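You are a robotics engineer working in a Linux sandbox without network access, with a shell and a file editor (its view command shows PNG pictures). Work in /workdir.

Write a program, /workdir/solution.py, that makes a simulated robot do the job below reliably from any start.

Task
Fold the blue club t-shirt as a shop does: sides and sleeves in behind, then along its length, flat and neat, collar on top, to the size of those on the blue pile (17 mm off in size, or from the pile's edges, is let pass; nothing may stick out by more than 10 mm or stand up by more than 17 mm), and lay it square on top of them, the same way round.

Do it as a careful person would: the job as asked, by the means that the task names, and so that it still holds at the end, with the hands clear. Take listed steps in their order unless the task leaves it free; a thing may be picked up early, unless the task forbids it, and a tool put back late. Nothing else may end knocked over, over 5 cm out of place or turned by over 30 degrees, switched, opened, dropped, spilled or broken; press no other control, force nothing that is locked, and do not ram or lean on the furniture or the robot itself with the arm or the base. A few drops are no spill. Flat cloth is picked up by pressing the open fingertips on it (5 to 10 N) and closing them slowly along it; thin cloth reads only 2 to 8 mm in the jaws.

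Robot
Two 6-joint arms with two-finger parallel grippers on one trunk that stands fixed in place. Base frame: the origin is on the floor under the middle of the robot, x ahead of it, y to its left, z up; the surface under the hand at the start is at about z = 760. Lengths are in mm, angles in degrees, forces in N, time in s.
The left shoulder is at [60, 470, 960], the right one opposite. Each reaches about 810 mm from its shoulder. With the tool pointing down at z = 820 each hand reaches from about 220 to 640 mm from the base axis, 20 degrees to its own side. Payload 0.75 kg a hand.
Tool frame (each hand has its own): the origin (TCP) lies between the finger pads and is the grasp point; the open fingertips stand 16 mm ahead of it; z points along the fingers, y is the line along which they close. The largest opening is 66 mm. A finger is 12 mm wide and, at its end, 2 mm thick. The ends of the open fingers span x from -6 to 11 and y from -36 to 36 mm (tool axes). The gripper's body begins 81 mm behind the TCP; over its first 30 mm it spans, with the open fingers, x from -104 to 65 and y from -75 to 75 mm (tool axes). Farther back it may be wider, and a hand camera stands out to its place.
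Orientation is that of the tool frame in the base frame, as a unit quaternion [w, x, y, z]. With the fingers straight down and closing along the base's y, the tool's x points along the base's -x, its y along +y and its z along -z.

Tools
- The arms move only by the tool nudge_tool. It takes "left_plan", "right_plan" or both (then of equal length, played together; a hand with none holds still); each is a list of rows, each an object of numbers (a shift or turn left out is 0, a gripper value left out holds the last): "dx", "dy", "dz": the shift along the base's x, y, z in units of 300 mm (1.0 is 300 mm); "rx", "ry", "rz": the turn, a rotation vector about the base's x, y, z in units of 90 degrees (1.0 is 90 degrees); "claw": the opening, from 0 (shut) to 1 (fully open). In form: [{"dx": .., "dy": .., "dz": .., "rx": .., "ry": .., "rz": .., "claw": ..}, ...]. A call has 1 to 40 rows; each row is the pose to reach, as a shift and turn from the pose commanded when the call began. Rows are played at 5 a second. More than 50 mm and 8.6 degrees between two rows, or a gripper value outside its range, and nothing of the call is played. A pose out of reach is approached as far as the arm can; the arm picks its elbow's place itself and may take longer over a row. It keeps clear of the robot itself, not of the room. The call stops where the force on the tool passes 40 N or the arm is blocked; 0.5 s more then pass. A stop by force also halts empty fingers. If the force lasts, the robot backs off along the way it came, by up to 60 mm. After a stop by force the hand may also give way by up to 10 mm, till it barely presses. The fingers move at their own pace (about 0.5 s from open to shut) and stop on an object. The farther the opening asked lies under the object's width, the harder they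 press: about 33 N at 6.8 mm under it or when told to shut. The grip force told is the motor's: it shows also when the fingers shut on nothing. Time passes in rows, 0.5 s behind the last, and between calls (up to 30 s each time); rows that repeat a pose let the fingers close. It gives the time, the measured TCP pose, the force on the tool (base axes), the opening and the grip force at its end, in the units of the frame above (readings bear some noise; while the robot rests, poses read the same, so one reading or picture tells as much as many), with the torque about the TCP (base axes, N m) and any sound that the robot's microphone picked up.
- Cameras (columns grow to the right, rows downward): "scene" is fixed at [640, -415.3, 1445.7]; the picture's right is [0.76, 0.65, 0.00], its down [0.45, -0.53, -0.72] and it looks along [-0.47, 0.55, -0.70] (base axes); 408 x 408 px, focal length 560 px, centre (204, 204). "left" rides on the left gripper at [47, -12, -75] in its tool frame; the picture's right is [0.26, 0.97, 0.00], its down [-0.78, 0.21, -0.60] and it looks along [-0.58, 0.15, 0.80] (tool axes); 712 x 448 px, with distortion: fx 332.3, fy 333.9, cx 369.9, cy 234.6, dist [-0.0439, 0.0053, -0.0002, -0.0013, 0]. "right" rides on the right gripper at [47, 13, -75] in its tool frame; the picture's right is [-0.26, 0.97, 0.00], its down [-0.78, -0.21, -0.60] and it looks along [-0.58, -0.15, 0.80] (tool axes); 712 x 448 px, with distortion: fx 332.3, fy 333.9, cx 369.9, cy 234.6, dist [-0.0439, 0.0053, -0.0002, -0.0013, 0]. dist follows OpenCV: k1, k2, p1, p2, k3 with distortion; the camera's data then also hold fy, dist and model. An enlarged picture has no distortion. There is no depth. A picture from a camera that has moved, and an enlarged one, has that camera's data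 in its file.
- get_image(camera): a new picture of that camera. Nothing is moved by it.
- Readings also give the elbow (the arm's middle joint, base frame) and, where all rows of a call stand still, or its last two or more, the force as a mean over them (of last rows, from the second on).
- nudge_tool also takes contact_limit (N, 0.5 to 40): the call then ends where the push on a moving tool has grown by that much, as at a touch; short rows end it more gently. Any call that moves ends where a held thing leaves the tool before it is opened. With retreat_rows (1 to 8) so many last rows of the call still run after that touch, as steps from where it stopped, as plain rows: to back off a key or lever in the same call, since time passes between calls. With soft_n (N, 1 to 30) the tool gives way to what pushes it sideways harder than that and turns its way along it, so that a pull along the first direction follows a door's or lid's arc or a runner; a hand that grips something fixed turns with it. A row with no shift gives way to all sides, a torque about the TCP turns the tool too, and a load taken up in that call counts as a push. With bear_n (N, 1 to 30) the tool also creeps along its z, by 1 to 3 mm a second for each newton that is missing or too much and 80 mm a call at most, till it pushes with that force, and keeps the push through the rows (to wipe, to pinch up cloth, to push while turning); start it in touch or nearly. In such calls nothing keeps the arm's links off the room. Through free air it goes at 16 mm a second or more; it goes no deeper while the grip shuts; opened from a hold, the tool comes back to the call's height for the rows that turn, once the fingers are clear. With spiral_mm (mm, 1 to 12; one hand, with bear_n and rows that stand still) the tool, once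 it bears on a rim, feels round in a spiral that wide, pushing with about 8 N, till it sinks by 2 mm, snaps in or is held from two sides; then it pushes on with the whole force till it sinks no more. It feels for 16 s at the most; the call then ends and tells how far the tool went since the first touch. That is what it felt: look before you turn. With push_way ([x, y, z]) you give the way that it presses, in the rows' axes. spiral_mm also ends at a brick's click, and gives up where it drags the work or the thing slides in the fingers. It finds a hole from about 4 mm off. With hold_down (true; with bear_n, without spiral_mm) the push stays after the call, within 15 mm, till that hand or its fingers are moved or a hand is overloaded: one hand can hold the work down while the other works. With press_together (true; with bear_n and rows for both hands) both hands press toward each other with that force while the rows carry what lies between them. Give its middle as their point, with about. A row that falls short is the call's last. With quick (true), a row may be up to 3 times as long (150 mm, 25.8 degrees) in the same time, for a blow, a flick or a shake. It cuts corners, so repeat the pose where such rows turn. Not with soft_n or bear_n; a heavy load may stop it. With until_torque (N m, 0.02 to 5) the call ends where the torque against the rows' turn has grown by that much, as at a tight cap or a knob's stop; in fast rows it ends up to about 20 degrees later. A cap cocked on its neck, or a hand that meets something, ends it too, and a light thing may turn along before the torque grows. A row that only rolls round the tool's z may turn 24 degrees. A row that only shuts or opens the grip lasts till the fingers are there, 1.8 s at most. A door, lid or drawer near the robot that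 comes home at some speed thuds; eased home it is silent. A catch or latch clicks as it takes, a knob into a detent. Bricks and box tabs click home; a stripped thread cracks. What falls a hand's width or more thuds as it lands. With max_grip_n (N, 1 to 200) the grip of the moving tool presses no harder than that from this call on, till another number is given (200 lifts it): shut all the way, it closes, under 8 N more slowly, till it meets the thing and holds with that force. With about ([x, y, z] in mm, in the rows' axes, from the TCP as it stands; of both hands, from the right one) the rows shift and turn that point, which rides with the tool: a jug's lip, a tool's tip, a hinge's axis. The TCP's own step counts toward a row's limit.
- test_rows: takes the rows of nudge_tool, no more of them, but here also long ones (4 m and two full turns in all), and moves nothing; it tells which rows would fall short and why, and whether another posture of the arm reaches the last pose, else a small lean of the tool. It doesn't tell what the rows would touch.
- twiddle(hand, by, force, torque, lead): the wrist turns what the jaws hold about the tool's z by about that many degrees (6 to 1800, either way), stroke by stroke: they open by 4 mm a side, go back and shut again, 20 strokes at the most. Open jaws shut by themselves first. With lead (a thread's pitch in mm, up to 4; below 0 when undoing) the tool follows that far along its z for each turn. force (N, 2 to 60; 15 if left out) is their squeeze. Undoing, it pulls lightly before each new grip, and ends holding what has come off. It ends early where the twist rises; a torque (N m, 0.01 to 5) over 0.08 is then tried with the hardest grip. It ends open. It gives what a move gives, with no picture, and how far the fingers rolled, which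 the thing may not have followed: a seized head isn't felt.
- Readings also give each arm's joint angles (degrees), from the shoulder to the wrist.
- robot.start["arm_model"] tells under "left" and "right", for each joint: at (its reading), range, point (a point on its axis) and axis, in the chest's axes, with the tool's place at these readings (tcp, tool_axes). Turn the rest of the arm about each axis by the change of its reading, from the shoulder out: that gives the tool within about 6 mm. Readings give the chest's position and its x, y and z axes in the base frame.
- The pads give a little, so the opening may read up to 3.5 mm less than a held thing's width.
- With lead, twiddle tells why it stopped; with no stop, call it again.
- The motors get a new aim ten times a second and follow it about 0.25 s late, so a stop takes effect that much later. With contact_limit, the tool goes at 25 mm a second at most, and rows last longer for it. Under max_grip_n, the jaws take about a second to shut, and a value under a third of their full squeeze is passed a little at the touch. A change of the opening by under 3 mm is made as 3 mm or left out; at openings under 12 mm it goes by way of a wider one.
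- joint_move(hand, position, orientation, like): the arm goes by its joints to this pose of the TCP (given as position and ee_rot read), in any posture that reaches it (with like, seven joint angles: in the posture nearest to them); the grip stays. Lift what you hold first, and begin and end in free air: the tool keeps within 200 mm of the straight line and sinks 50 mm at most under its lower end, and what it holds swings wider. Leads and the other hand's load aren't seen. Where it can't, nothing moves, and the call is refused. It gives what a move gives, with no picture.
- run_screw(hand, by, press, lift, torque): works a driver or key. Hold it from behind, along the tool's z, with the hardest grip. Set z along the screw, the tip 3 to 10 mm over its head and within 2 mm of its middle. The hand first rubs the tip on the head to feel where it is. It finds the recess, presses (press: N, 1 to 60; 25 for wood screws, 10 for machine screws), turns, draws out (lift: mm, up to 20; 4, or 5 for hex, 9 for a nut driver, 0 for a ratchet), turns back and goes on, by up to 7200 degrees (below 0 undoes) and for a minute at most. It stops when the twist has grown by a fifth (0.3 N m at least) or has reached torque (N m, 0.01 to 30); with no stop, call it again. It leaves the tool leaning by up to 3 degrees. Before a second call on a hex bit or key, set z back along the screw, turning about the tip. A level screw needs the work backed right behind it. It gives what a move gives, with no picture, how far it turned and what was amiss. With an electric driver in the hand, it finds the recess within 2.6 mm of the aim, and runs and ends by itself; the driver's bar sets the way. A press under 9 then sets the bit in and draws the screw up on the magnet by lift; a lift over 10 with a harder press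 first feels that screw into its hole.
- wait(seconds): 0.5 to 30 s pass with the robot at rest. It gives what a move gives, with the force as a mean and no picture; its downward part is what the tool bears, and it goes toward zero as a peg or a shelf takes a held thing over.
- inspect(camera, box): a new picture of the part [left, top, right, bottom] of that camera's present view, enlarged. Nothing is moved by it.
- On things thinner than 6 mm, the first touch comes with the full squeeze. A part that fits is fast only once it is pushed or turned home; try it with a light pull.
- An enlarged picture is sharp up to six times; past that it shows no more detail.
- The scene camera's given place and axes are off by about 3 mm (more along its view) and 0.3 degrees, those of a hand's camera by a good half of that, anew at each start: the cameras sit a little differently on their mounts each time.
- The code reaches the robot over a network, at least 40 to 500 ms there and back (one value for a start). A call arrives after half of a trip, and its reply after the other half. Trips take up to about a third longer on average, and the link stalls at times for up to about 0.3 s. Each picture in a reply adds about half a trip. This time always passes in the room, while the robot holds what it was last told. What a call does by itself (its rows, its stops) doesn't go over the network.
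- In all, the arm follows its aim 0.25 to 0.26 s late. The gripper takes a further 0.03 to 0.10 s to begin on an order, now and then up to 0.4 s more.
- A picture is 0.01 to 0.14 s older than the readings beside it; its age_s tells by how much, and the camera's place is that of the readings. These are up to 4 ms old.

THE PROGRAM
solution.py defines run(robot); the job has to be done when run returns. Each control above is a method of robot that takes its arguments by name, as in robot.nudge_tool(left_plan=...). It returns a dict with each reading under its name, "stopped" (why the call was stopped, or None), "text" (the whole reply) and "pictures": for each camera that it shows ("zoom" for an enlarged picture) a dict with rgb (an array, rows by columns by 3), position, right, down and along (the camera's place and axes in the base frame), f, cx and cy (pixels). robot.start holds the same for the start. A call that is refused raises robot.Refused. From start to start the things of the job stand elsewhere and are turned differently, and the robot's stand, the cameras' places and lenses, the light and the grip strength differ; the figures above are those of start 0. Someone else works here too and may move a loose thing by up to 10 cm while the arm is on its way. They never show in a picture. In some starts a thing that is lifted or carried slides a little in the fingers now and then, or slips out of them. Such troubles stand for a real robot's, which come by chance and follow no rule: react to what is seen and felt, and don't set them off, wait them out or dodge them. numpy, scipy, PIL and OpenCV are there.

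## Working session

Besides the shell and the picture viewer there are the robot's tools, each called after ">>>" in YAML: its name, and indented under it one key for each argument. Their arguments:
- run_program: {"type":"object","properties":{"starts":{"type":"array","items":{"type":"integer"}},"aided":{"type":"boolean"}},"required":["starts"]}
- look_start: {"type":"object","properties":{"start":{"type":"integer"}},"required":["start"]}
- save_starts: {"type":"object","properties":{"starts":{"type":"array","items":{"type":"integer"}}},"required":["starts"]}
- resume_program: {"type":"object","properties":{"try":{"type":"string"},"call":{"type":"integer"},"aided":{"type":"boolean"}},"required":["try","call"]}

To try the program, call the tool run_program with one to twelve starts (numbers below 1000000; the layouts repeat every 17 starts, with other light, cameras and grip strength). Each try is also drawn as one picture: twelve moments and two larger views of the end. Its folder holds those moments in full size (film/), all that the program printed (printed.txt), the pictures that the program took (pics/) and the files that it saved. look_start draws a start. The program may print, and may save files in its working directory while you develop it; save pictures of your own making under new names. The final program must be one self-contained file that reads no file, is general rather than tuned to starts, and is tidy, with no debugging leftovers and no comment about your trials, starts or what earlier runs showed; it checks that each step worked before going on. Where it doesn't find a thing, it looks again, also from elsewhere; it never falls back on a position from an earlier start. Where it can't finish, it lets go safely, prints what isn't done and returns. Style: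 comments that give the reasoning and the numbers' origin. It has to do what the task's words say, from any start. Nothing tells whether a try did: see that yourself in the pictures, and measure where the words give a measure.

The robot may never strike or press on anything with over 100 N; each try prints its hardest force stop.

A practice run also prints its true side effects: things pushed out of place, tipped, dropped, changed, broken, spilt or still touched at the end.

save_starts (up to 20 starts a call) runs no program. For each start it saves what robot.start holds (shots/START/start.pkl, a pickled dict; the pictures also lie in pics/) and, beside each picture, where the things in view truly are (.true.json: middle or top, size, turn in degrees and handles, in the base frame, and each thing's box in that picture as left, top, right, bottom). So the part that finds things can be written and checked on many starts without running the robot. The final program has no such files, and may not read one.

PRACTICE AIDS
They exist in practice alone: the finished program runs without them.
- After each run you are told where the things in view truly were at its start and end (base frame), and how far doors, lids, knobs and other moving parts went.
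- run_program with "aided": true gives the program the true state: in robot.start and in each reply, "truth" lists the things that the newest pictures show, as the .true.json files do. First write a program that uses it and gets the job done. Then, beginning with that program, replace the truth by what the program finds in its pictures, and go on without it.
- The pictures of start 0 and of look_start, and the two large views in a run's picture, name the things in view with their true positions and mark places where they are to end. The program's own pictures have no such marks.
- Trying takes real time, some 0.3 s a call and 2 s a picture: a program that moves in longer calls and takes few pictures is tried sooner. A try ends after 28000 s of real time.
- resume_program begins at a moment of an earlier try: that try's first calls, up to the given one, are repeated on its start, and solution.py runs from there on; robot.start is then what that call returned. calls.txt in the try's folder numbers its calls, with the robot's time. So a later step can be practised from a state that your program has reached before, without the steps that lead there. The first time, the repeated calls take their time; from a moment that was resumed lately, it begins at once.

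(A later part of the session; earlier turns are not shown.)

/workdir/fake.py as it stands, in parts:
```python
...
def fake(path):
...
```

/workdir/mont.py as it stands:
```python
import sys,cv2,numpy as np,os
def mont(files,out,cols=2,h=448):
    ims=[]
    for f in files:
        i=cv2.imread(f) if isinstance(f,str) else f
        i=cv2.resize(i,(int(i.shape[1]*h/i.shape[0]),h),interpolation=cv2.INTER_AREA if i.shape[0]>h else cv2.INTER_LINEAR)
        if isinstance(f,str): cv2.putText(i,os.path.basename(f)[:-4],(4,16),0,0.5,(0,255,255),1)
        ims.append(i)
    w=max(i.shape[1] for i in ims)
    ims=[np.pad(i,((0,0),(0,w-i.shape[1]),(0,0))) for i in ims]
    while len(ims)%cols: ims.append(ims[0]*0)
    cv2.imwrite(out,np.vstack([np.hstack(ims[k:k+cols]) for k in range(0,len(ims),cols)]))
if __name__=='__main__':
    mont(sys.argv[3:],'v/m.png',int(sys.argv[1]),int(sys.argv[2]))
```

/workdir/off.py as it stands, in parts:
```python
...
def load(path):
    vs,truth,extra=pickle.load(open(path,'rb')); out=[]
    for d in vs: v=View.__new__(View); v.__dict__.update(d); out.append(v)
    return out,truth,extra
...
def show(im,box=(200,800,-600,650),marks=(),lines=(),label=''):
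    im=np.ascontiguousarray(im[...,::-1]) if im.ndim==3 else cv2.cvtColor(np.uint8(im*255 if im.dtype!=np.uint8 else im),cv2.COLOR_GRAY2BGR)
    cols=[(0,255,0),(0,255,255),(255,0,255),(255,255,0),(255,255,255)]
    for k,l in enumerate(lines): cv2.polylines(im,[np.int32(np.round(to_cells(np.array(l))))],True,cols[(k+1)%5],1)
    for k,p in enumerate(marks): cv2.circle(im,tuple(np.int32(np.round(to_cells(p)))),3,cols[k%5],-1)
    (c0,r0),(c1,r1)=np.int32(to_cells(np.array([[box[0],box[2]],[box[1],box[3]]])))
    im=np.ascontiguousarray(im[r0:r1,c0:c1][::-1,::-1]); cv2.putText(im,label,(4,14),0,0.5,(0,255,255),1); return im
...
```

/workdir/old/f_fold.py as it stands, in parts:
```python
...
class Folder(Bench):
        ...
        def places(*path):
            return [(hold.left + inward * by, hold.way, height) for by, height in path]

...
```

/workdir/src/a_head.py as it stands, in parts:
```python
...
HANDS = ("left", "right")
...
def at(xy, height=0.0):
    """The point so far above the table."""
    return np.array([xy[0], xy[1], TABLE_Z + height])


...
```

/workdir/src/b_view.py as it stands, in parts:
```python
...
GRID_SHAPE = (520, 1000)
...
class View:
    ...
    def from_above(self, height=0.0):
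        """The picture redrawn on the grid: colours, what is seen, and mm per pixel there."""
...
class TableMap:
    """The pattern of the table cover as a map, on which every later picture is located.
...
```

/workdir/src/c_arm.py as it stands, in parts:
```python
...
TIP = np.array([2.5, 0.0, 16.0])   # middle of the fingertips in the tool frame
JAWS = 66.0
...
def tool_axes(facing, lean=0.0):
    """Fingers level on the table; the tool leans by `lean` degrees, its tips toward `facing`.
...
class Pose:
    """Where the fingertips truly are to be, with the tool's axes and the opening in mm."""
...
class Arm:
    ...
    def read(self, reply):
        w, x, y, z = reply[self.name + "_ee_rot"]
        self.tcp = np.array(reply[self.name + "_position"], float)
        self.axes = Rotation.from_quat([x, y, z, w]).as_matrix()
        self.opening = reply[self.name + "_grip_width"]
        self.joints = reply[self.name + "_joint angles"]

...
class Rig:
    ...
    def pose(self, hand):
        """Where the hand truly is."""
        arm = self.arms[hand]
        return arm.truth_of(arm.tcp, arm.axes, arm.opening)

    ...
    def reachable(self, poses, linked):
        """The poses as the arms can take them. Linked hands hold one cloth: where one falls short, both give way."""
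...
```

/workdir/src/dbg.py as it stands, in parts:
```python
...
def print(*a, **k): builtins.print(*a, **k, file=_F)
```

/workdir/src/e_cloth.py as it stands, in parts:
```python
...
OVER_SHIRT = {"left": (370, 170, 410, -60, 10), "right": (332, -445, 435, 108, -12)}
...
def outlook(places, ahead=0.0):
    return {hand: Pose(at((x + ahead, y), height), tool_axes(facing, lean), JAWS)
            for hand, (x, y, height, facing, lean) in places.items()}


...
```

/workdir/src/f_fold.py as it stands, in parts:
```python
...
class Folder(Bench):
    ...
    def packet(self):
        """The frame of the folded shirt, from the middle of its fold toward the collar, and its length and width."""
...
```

View /workdir/v/m.png

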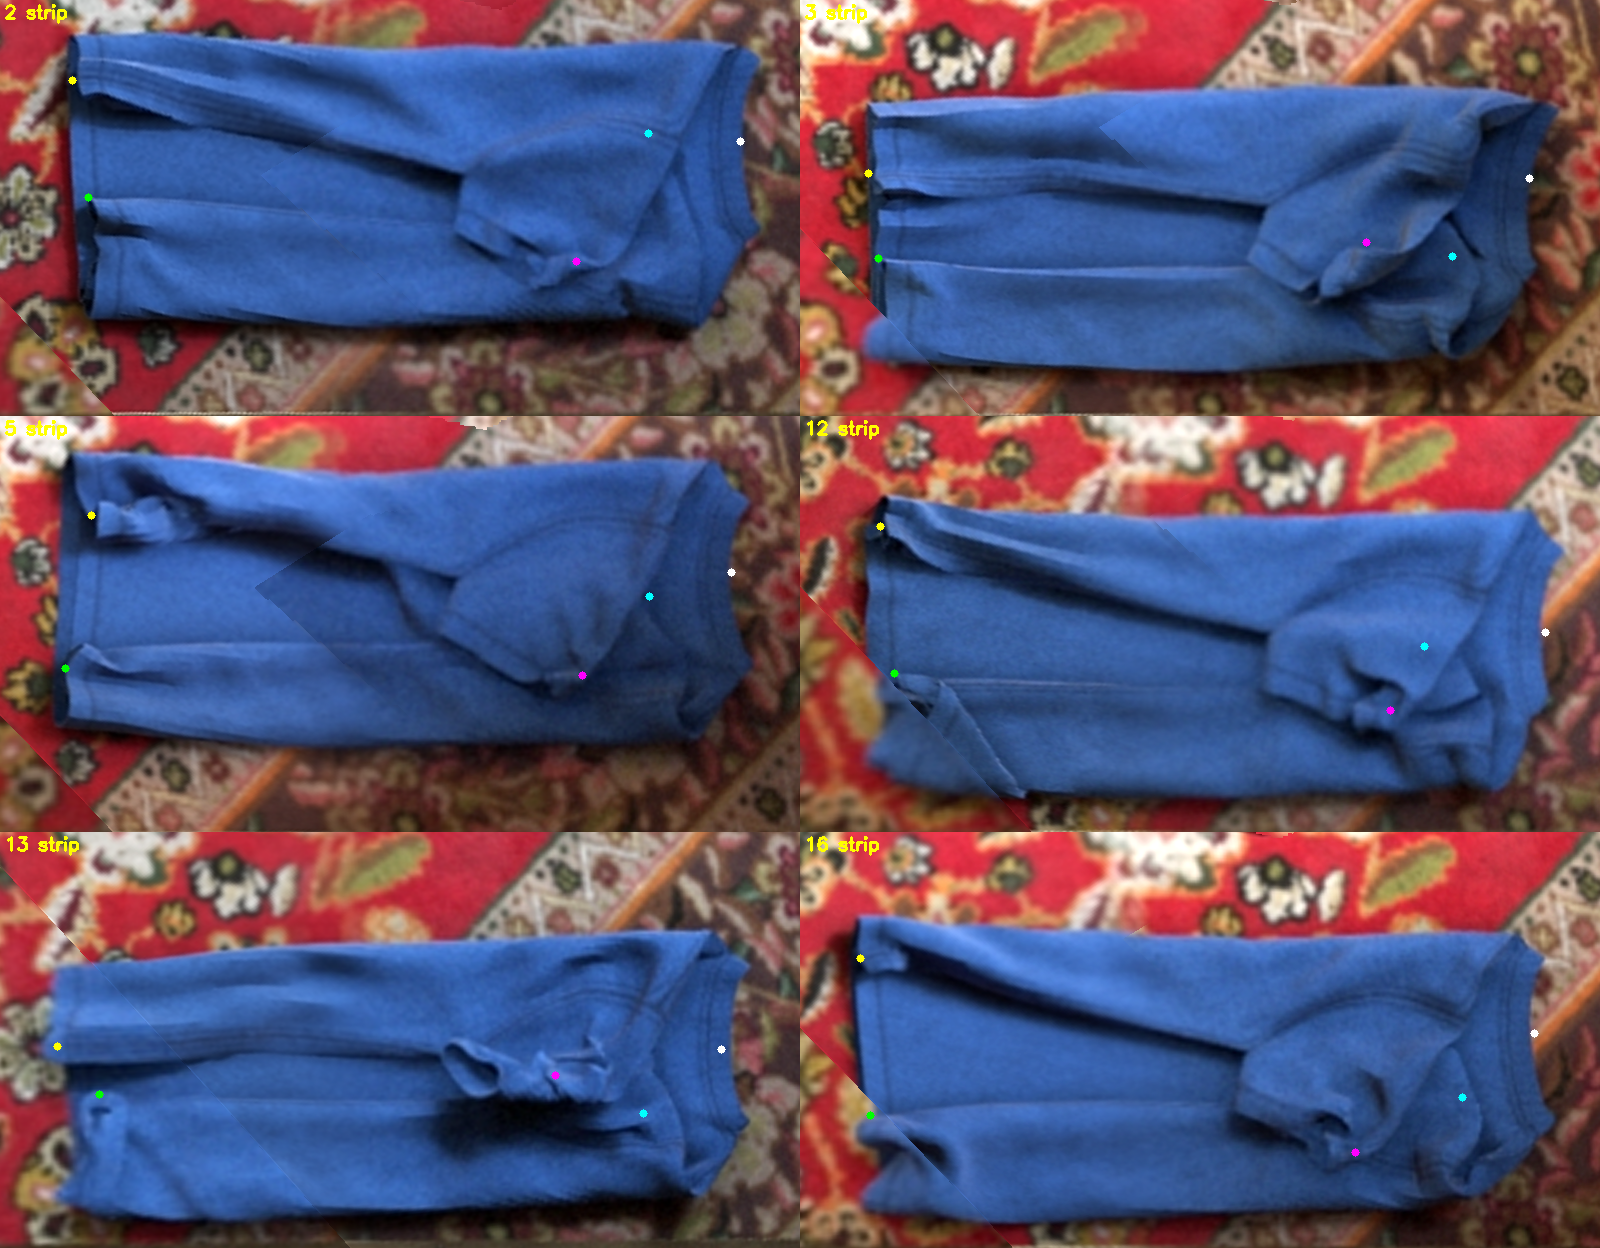

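```bash
cd /workdir && grep -h "DBG half\|DBG far" runs/030_start{2,3,5,9,12,13,15,16,0}/log.txt | cut -c1-150; for k in 0 1 7 8 9 15 16; do grep -h "_open truth" runs/030_start$k/log.txt | sed "s/^/$k /" | cut -c1-190; done; python3 mont.py 5 250 $(for k in 0 1 7 8 9 15 16; do ls runs/030_start$k/b*_open.png; done)
```

```text
DBG half 2.4 False [373.1  -4.4] 274 [ 82.3 103.7] 4
DBG half 2.4 False [373.1  -4.4] 274 [ 82.3 103.7] 4
DBG far hold [ 13.3 298.6] [140.7 237.8] fold [110.7  89.3]
DBG half 3.1 False [407.8   2.1] 270 [101.   94.6] 5
DBG half 3.1 False [407.8   2.1] 270 [101.   94.6] 5
DBG far hold [ 15.6 291.9] [138.8 225.6] fold [92.  98.4]
DBG half 3.7 False [369.3  -3.3] 273 [88.  99.2] 5
DBG half 3.4 False [370.1   3.3] 273 [80.8 94.3] 4
DBG half 3.4 False [370.1   3.3] 273 [80.8 94.3] 4
DBG far hold [ 31.6 304.5] [152.  229.9] fold [112.2  98.7]
DBG half 3.8 False [396.9  -6.2] 269 [86.6 86.4] 7
DBG half 2.9 False [383.8  -4.1] 273 [75.8 92.9] 4
DBG half 2.9 False [383.8  -4.1] 273 [75.8 92.9] 4
DBG far hold [ 14.2 312.1] [139.5 235.9] fold [117.2 100.1]
DBG half 3.4 False [426.4   2.8] 274 [82.4 88. ] 5
DBG half 3.4 False [426.4   2.8] 274 [82.4 88. ] 5
DBG far hold [ 11.2 308.5] [140.7 219. ] fold [110.6 105. ]
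DBG half 3.8 False [452.    4.5] 268 [91.8 87.2] 4
DBG half 2.4 False [377.5   4. ] 274 [75.2 93.7] 6
DBG half 2.4 False [377.5   4. ] 274 [75.2 93.7] 6
DBG far hold [ 13.6 298.7] [141.7 234.3] fold [117.8  99.3]
0 b0_open truth [[313.0, 75.0, 763.0], [536.0, -140.0, 767.0], [332.0, -437.0, 769.0], [598.0, -74.0, 769.0], [492.0, -316.0, 762.0]] top 790.0 open 0.55
0 b2_open truth [[501.0, -229.0, 774.0], [310.0, -425.0, 783.0], [615.0, -308.0, 768.0], [305.0, 68.0, 767.0], [534.0, -60.0, 762.0]] top 792.0 open 0.67
0 b3_open truth [[633.0, -18.0, 771.0], [630.0, -336.0, 762.0], [328.0, -420.0, 774.0], [315.0, 67.0, 778.0], [401.0, -180.0, 766.0]] top 788.0 open 0.78
1 b0_open truth [[590.0, -4.0, 774.0], [583.0, -310.0, 767.0], [267.0, -389.0, 782.0], [274.0, 80.0, 770.0], [381.0, -156.0, 777.0]] top 795.0 open 0.71
1 b1_open truth [[284.0, -373.0, 771.0], [397.0, -109.0, 764.0], [278.0, 81.0, 761.0], [258.0, -386.0, 776.0], [372.0, -163.0, 762.0]] top 802.0 open 0.28
1 b2_open truth [[582.0, -323.0, 762.0], [581.0, -7.0, 767.0], [282.0, 75.0, 768.0], [271.0, -420.0, 769.0], [362.0, -176.0, 766.0]] top 783.0 open 0.75
7 b0_open truth [[578.0, -53.0, 779.0], [570.0, -357.0, 775.0], [270.0, -433.0, 772.0], [273.0, 49.0, 771.0], [372.0, -190.0, 766.0]] top 785.0 open 0.73
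7 b1_open truth [[270.0, -454.0, 773.0], [474.0, -242.0, 762.0], [258.0, 57.0, 765.0], [302.0, -107.0, 777.0], [418.0, -27.0, 766.0]] top 791.0 open 0.44
7 b2_open truth [[504.0, -150.0, 773.0], [261.0, 41.0, 762.0], [435.0, -37.0, 765.0], [297.0, -445.0, 773.0], [406.0, -297.0, 766.0]] top 801.0 open 0.47
8 b0_open truth [[588.0, -5.0, 762.0], [574.0, -303.0, 773.0], [273.0, -414.0, 777.0], [277.0, 77.0, 783.0], [356.0, -170.0, 766.0]] top 786.0 open 0.76
8 b1_open truth [[580.0, -33.0, 767.0], [522.0, -332.0, 768.0], [264.0, -408.0, 773.0], [274.0, 81.0, 773.0], [350.0, -170.0, 766.0]] top 787.0 open 0.74
8 b2_open truth [[275.0, 85.0, 768.0], [468.0, -147.0, 774.0], [261.0, -419.0, 783.0], [553.0, -63.0, 769.0], [448.0, -307.0, 762.0]] top 788.0 open 0.57
9 b0_open truth [[627.0, -19.0, 768.0], [610.0, -337.0, 766.0], [305.0, -409.0, 774.0], [319.0, 75.0, 773.0], [408.0, -171.0, 766.0]] top 786.0 open 0.76
9 b1_open truth [[512.0, -219.0, 766.0], [321.0, -413.0, 766.0], [559.0, -298.0, 761.0], [316.0, 81.0, 780.0], [509.0, -44.0, 762.0]] top 790.0 open 0.58
9 b2_open truth [[302.0, 79.0, 772.0], [376.0, -87.0, 782.0], [297.0, -405.0, 790.0], [615.0, -82.0, 766.0], [500.0, -318.0, 762.0]] top 796.0 open 0.64
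15 b0_open truth [[674.0, -52.0, 762.0], [653.0, -360.0, 772.0], [396.0, -404.0, 766.0], [362.0, 67.0, 774.0], [472.0, -170.0, 766.0]] top 792.0 open 0.71
15 b1_open truth [[482.0, -119.0, 762.0], [326.0, 86.0, 763.0], [644.0, -52.0, 762.0], [321.0, -419.0, 753.0], [550.0, -298.0, 762.0]] top 791.0 open 0.73
16 b0_open truth [[305.0, 76.0, 772.0], [520.0, -145.0, 762.0], [307.0, -401.0, 771.0], [629.0, -43.0, 765.0], [449.0, -188.0, 770.0]] top 792.0 open 0.53
16 b1_open truth [[299.0, 81.0, 762.0], [470.0, -146.0, 772.0], [278.0, -419.0, 770.0], [614.0, -75.0, 764.0], [511.0, -316.0, 762.0]] top 785.0 open 0.67
```

View /workdir/v/m.png

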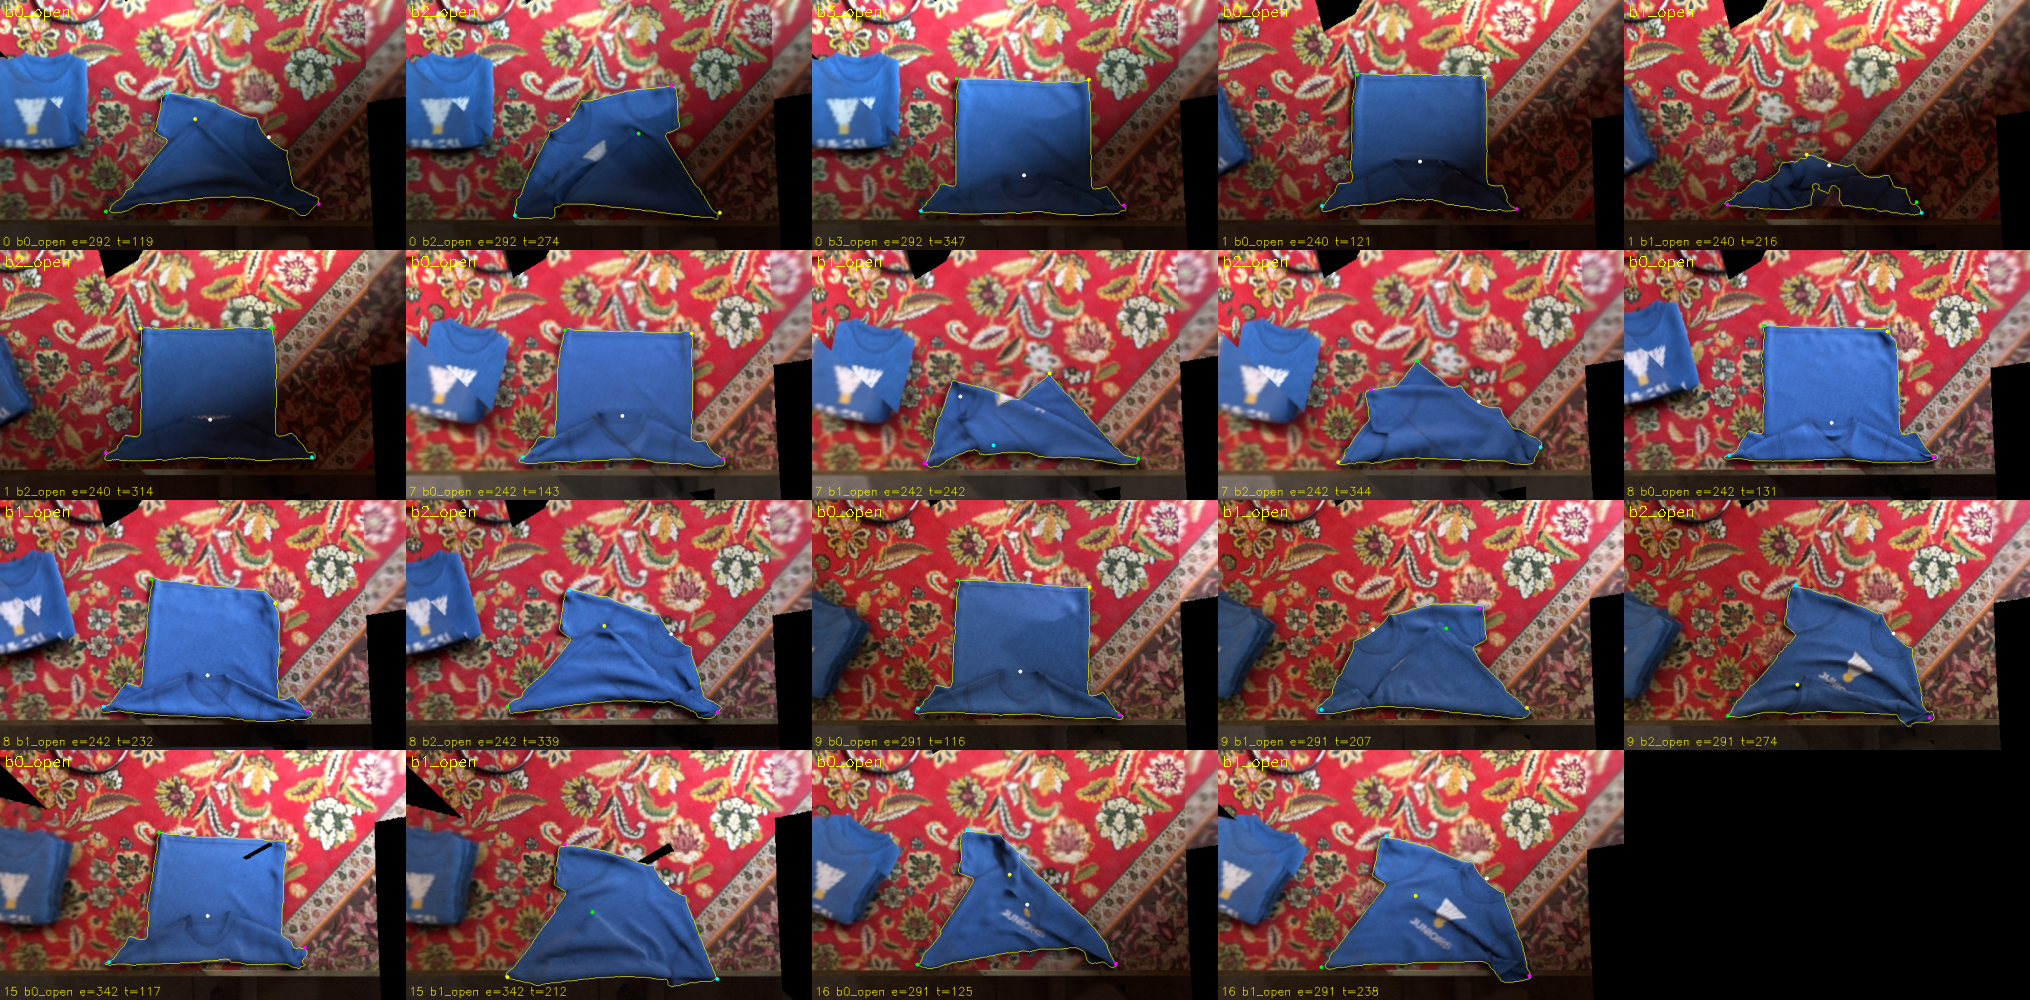

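```bash
cd /workdir
ls runs/030_start16/pics | tail -8; ls runs/030_start5/pics | tail -12; cat > t15.py <<'E'
exec(open('off.py').read())
import json
from PIL import Image
ims=[]
for k,sl in ((16,slice(-2,None)),(5,slice(-3,-1)),(3,slice(-3,-1)),(13,None)):
    d=pickle.load(open(f'runs/030_start{k}/packet.pkl','rb')); M=TableMap.__new__(TableMap); M.sum,M.weight=d['sum'],d['weight']
    fs=sorted(glob.glob(f'runs/030_start{k}/pics/*left.png'))
    if sl is None: continue
    for f in fs[sl]: ims.append(cv2.imread(f))
mont(ims,'v/m.png',4,300)
E
python3 t15.py
```

```text
169_right.json
169_right.png
170_zoom.json
170_zoom.png
173_left.json
173_left.png
175_left.json
175_left.png
157_right.json
157_right.png
158_zoom.json
158_zoom.png
160_left.json
160_left.png
163_left.json
163_left.png
167_left.json
167_left.png
168_right.json
168_right.png
```

View /workdir/v/m.png

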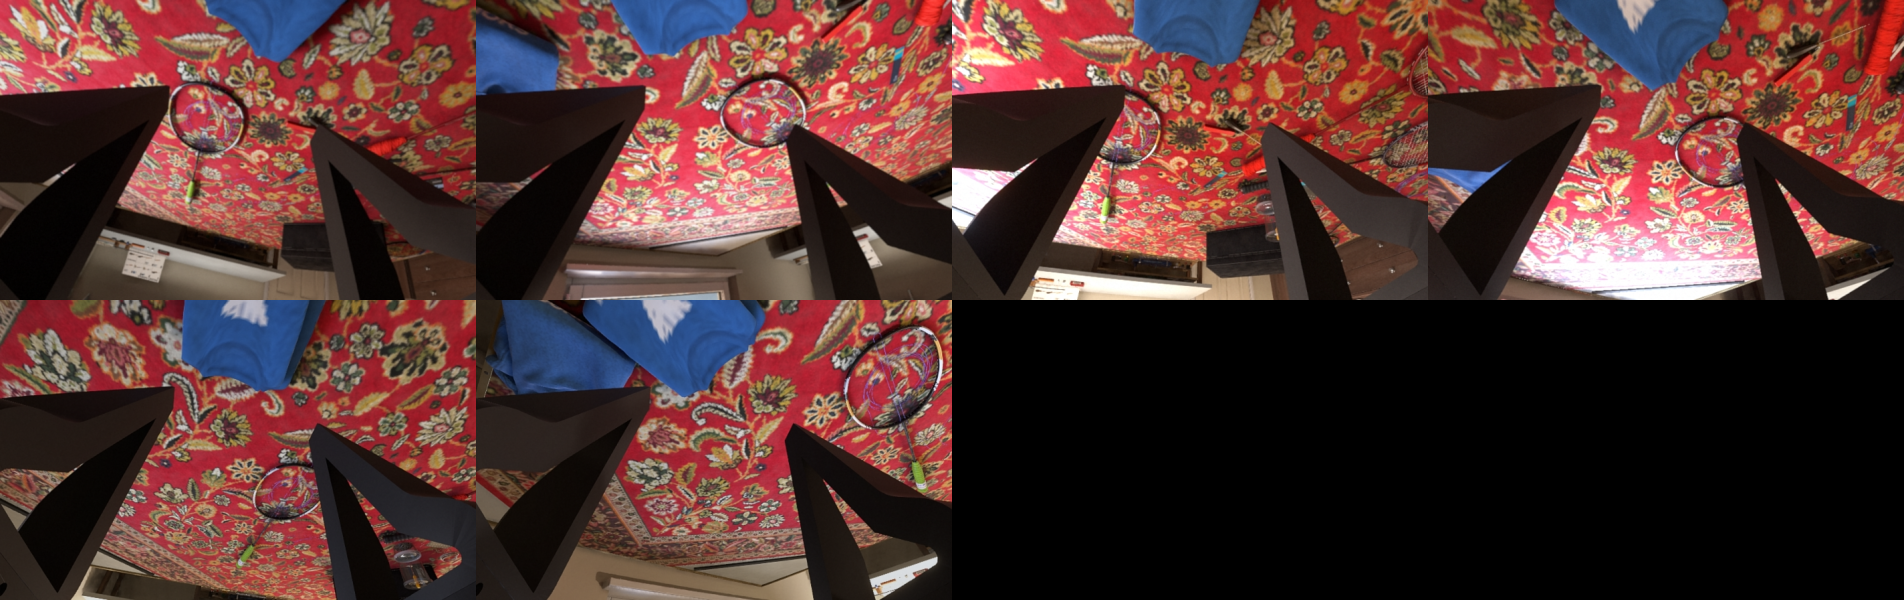

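```bash
cd /workdir && cat > t16.py <<'E'
exec(open('fake.py').read())
b=fake('runs/030_start15/b0_open.pkl')
V,T,e=load('runs/030_start15/b0_open.views')
d=pickle.load(open('runs/030_start15/b0_open.pkl','rb'))
cam={}
for v in V:
    a=d['arms'][v.camera]; cam[v.camera]=(a['axes'].T@(v.told_place-a['tcp'])-TIP,a['axes'].T@v.told_axes,v)
import copy
def viewat(h,pose):
    p,ax,v=cam[h]; v=copy.copy(v); v.place=pose.tip+pose.axes@p; v.axes=pose.axes@ax; return v
def cover(places,edge):
    P=b.rig.reachable(outlook(places,max(0,edge-240)),False)
    S=[viewat(h,P[h]).from_above(6) for h in HANDS]
    im=np.zeros(GRID_SHAPE+(3,),np.uint8); im[...,0]=S[0][1]*np.clip(400/S[0][2],0,255); im[...,1]=S[1][1]*np.clip(400/S[1][2],0,255)
    print(edge,{h:(P[h].tip,round(np.degrees(np.arccos(-P[h].axes[2,2])))) for h in HANDS})
    return show(im,(200,850,-700,500),lines=[[(edge,-560),(edge+420,-560),(edge+420,130),(edge,130)]],label=str(edge))
if __name__=='__main__':
    ims=[cover(p,e) for p in (OVER_SHIRT,{"left": (370, 190, 410, -75, 4), "right": (352, -445, 435, 100, -12)},{"left": (380, 170, 420, -80, 8), "right": (345, -445, 435, 105, -12)}) for e in (242,292,342)]
    mont(ims,'v/m.png',3,300)
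E
python3 t16.py
```

```text
242 {'left': (array([ 372.,  170., 1170.]), 10), 'right': (array([ 334., -445., 1195.]), 12)}
292 {'left': (array([ 422.,  170., 1170.]), 15), 'right': (array([ 384., -445., 1195.]), 12)}
342 {'left': (array([ 472.,  170., 1170.]), 23), 'right': (array([ 434., -445., 1195.]), 12)}
242 {'left': (array([ 372.,  190., 1170.]), 4), 'right': (array([ 354., -445., 1195.]), 12)}
292 {'left': (array([ 422.,  190., 1170.]), 11), 'right': (array([ 404., -445., 1195.]), 12)}
342 {'left': (array([ 472.,  190., 1170.]), 20), 'right': (array([ 454., -445., 1195.]), 13)}
242 {'left': (array([ 382.,  170., 1180.]), 11), 'right': (array([ 347., -445., 1195.]), 12)}
292 {'left': (array([ 432.,  170., 1180.]), 19), 'right': (array([ 397., -445., 1195.]), 12)}
342 {'left': (array([ 482.,  170., 1180.]), 27), 'right': (array([ 447., -445., 1195.]), 13)}
```

View /workdir/v/m.png

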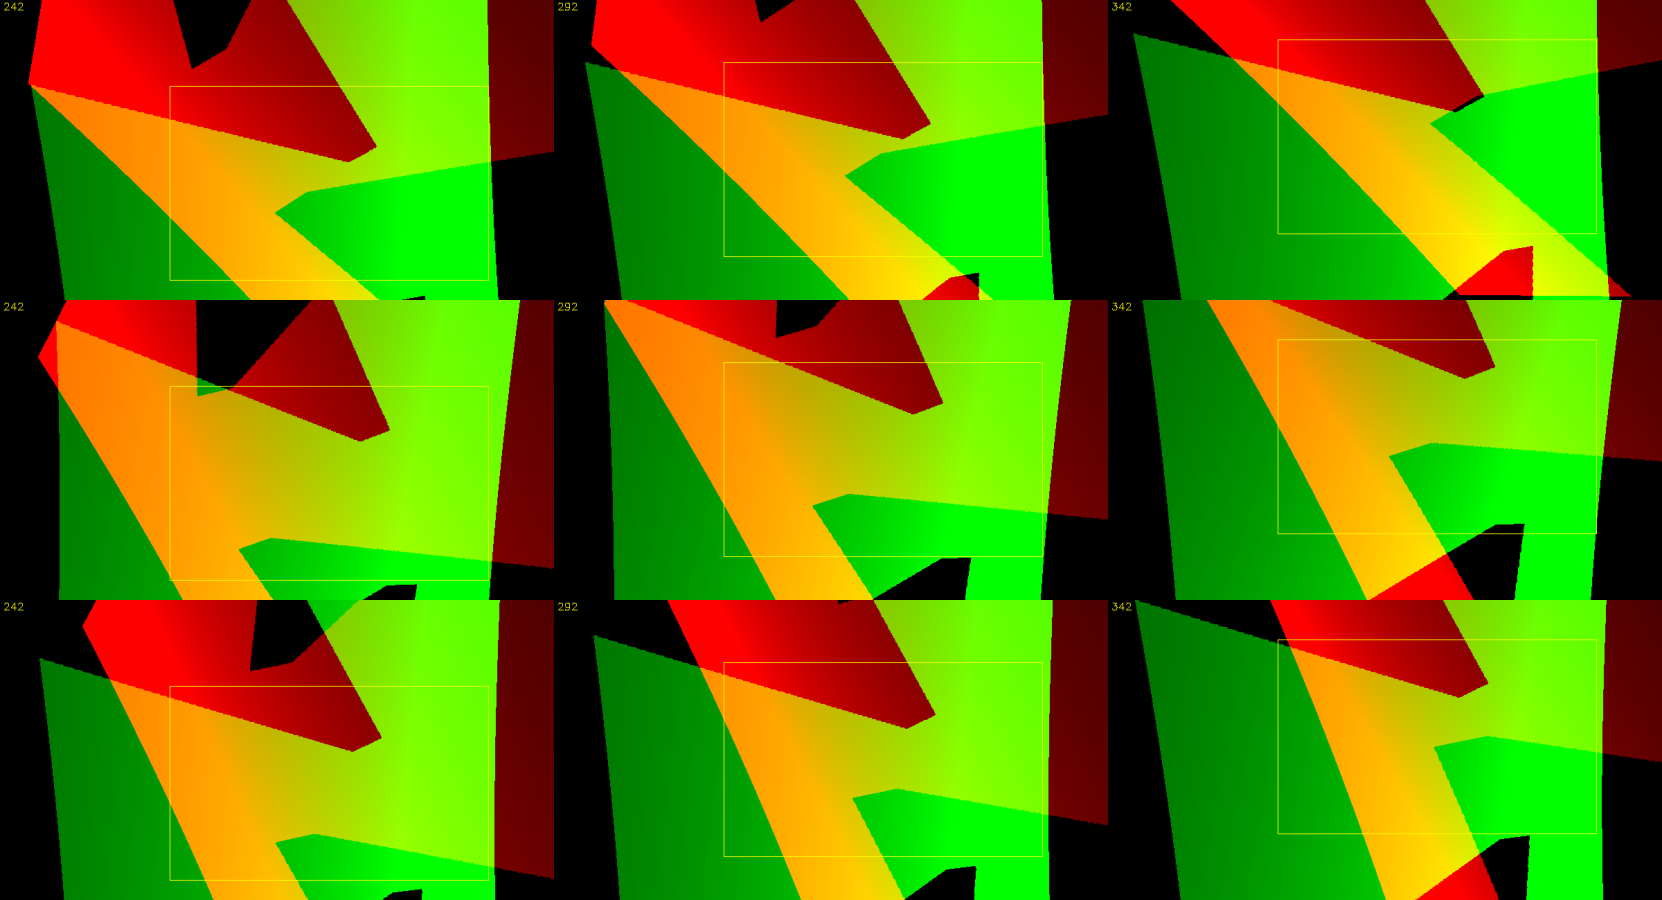

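```bash
cd /workdir && cat > t17.py <<'E'
src=open('t16.py').read().split("if __name__")[0]; exec(src)
def outlook(places,ahead=0.0):
    return {hand: Pose(at((x + ahead*k, y), height), tool_axes(facing, lean), JAWS) for hand, (x, y, height, facing, lean,k) in places.items()}
R=(345,-445,435,105,-12,1)
ims=[cover(p,e) for p in ({"left": (340, 190, 410, -66, 4,0.8), "right": R},{"left": (340, 170, 410, -72, 0,0.8), "right": R},{"left": (330, 190, 420, -60, 0,0.9), "right": R}) for e in (242,292,342)]
mont(ims,'v/m.png',3,300)
E
python3 t17.py
```

```text
242 {'left': (array([ 341.6,  190. , 1170. ]), 4), 'right': (array([ 347., -445., 1195.]), 12)}
292 {'left': (array([ 381.6,  190. , 1170. ]), 5), 'right': (array([ 397., -445., 1195.]), 12)}
342 {'left': (array([ 421.6,  190. , 1170. ]), 12), 'right': (array([ 447., -445., 1195.]), 13)}
242 {'left': (array([ 341.6,  170. , 1170. ]), 3), 'right': (array([ 347., -445., 1195.]), 12)}
292 {'left': (array([ 381.6,  170. , 1170. ]), 8), 'right': (array([ 397., -445., 1195.]), 12)}
342 {'left': (array([ 421.6,  170. , 1170. ]), 14), 'right': (array([ 447., -445., 1195.]), 13)}
242 {'left': (array([ 331.8,  190. , 1180. ]), 3), 'right': (array([ 347., -445., 1195.]), 12)}
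292 {'left': (array([ 376.8,  190. , 1180. ]), 6), 'right': (array([ 397., -445., 1195.]), 12)}
342 {'left': (array([ 421.8,  190. , 1180. ]), 14), 'right': (array([ 447., -445., 1195.]), 13)}
```

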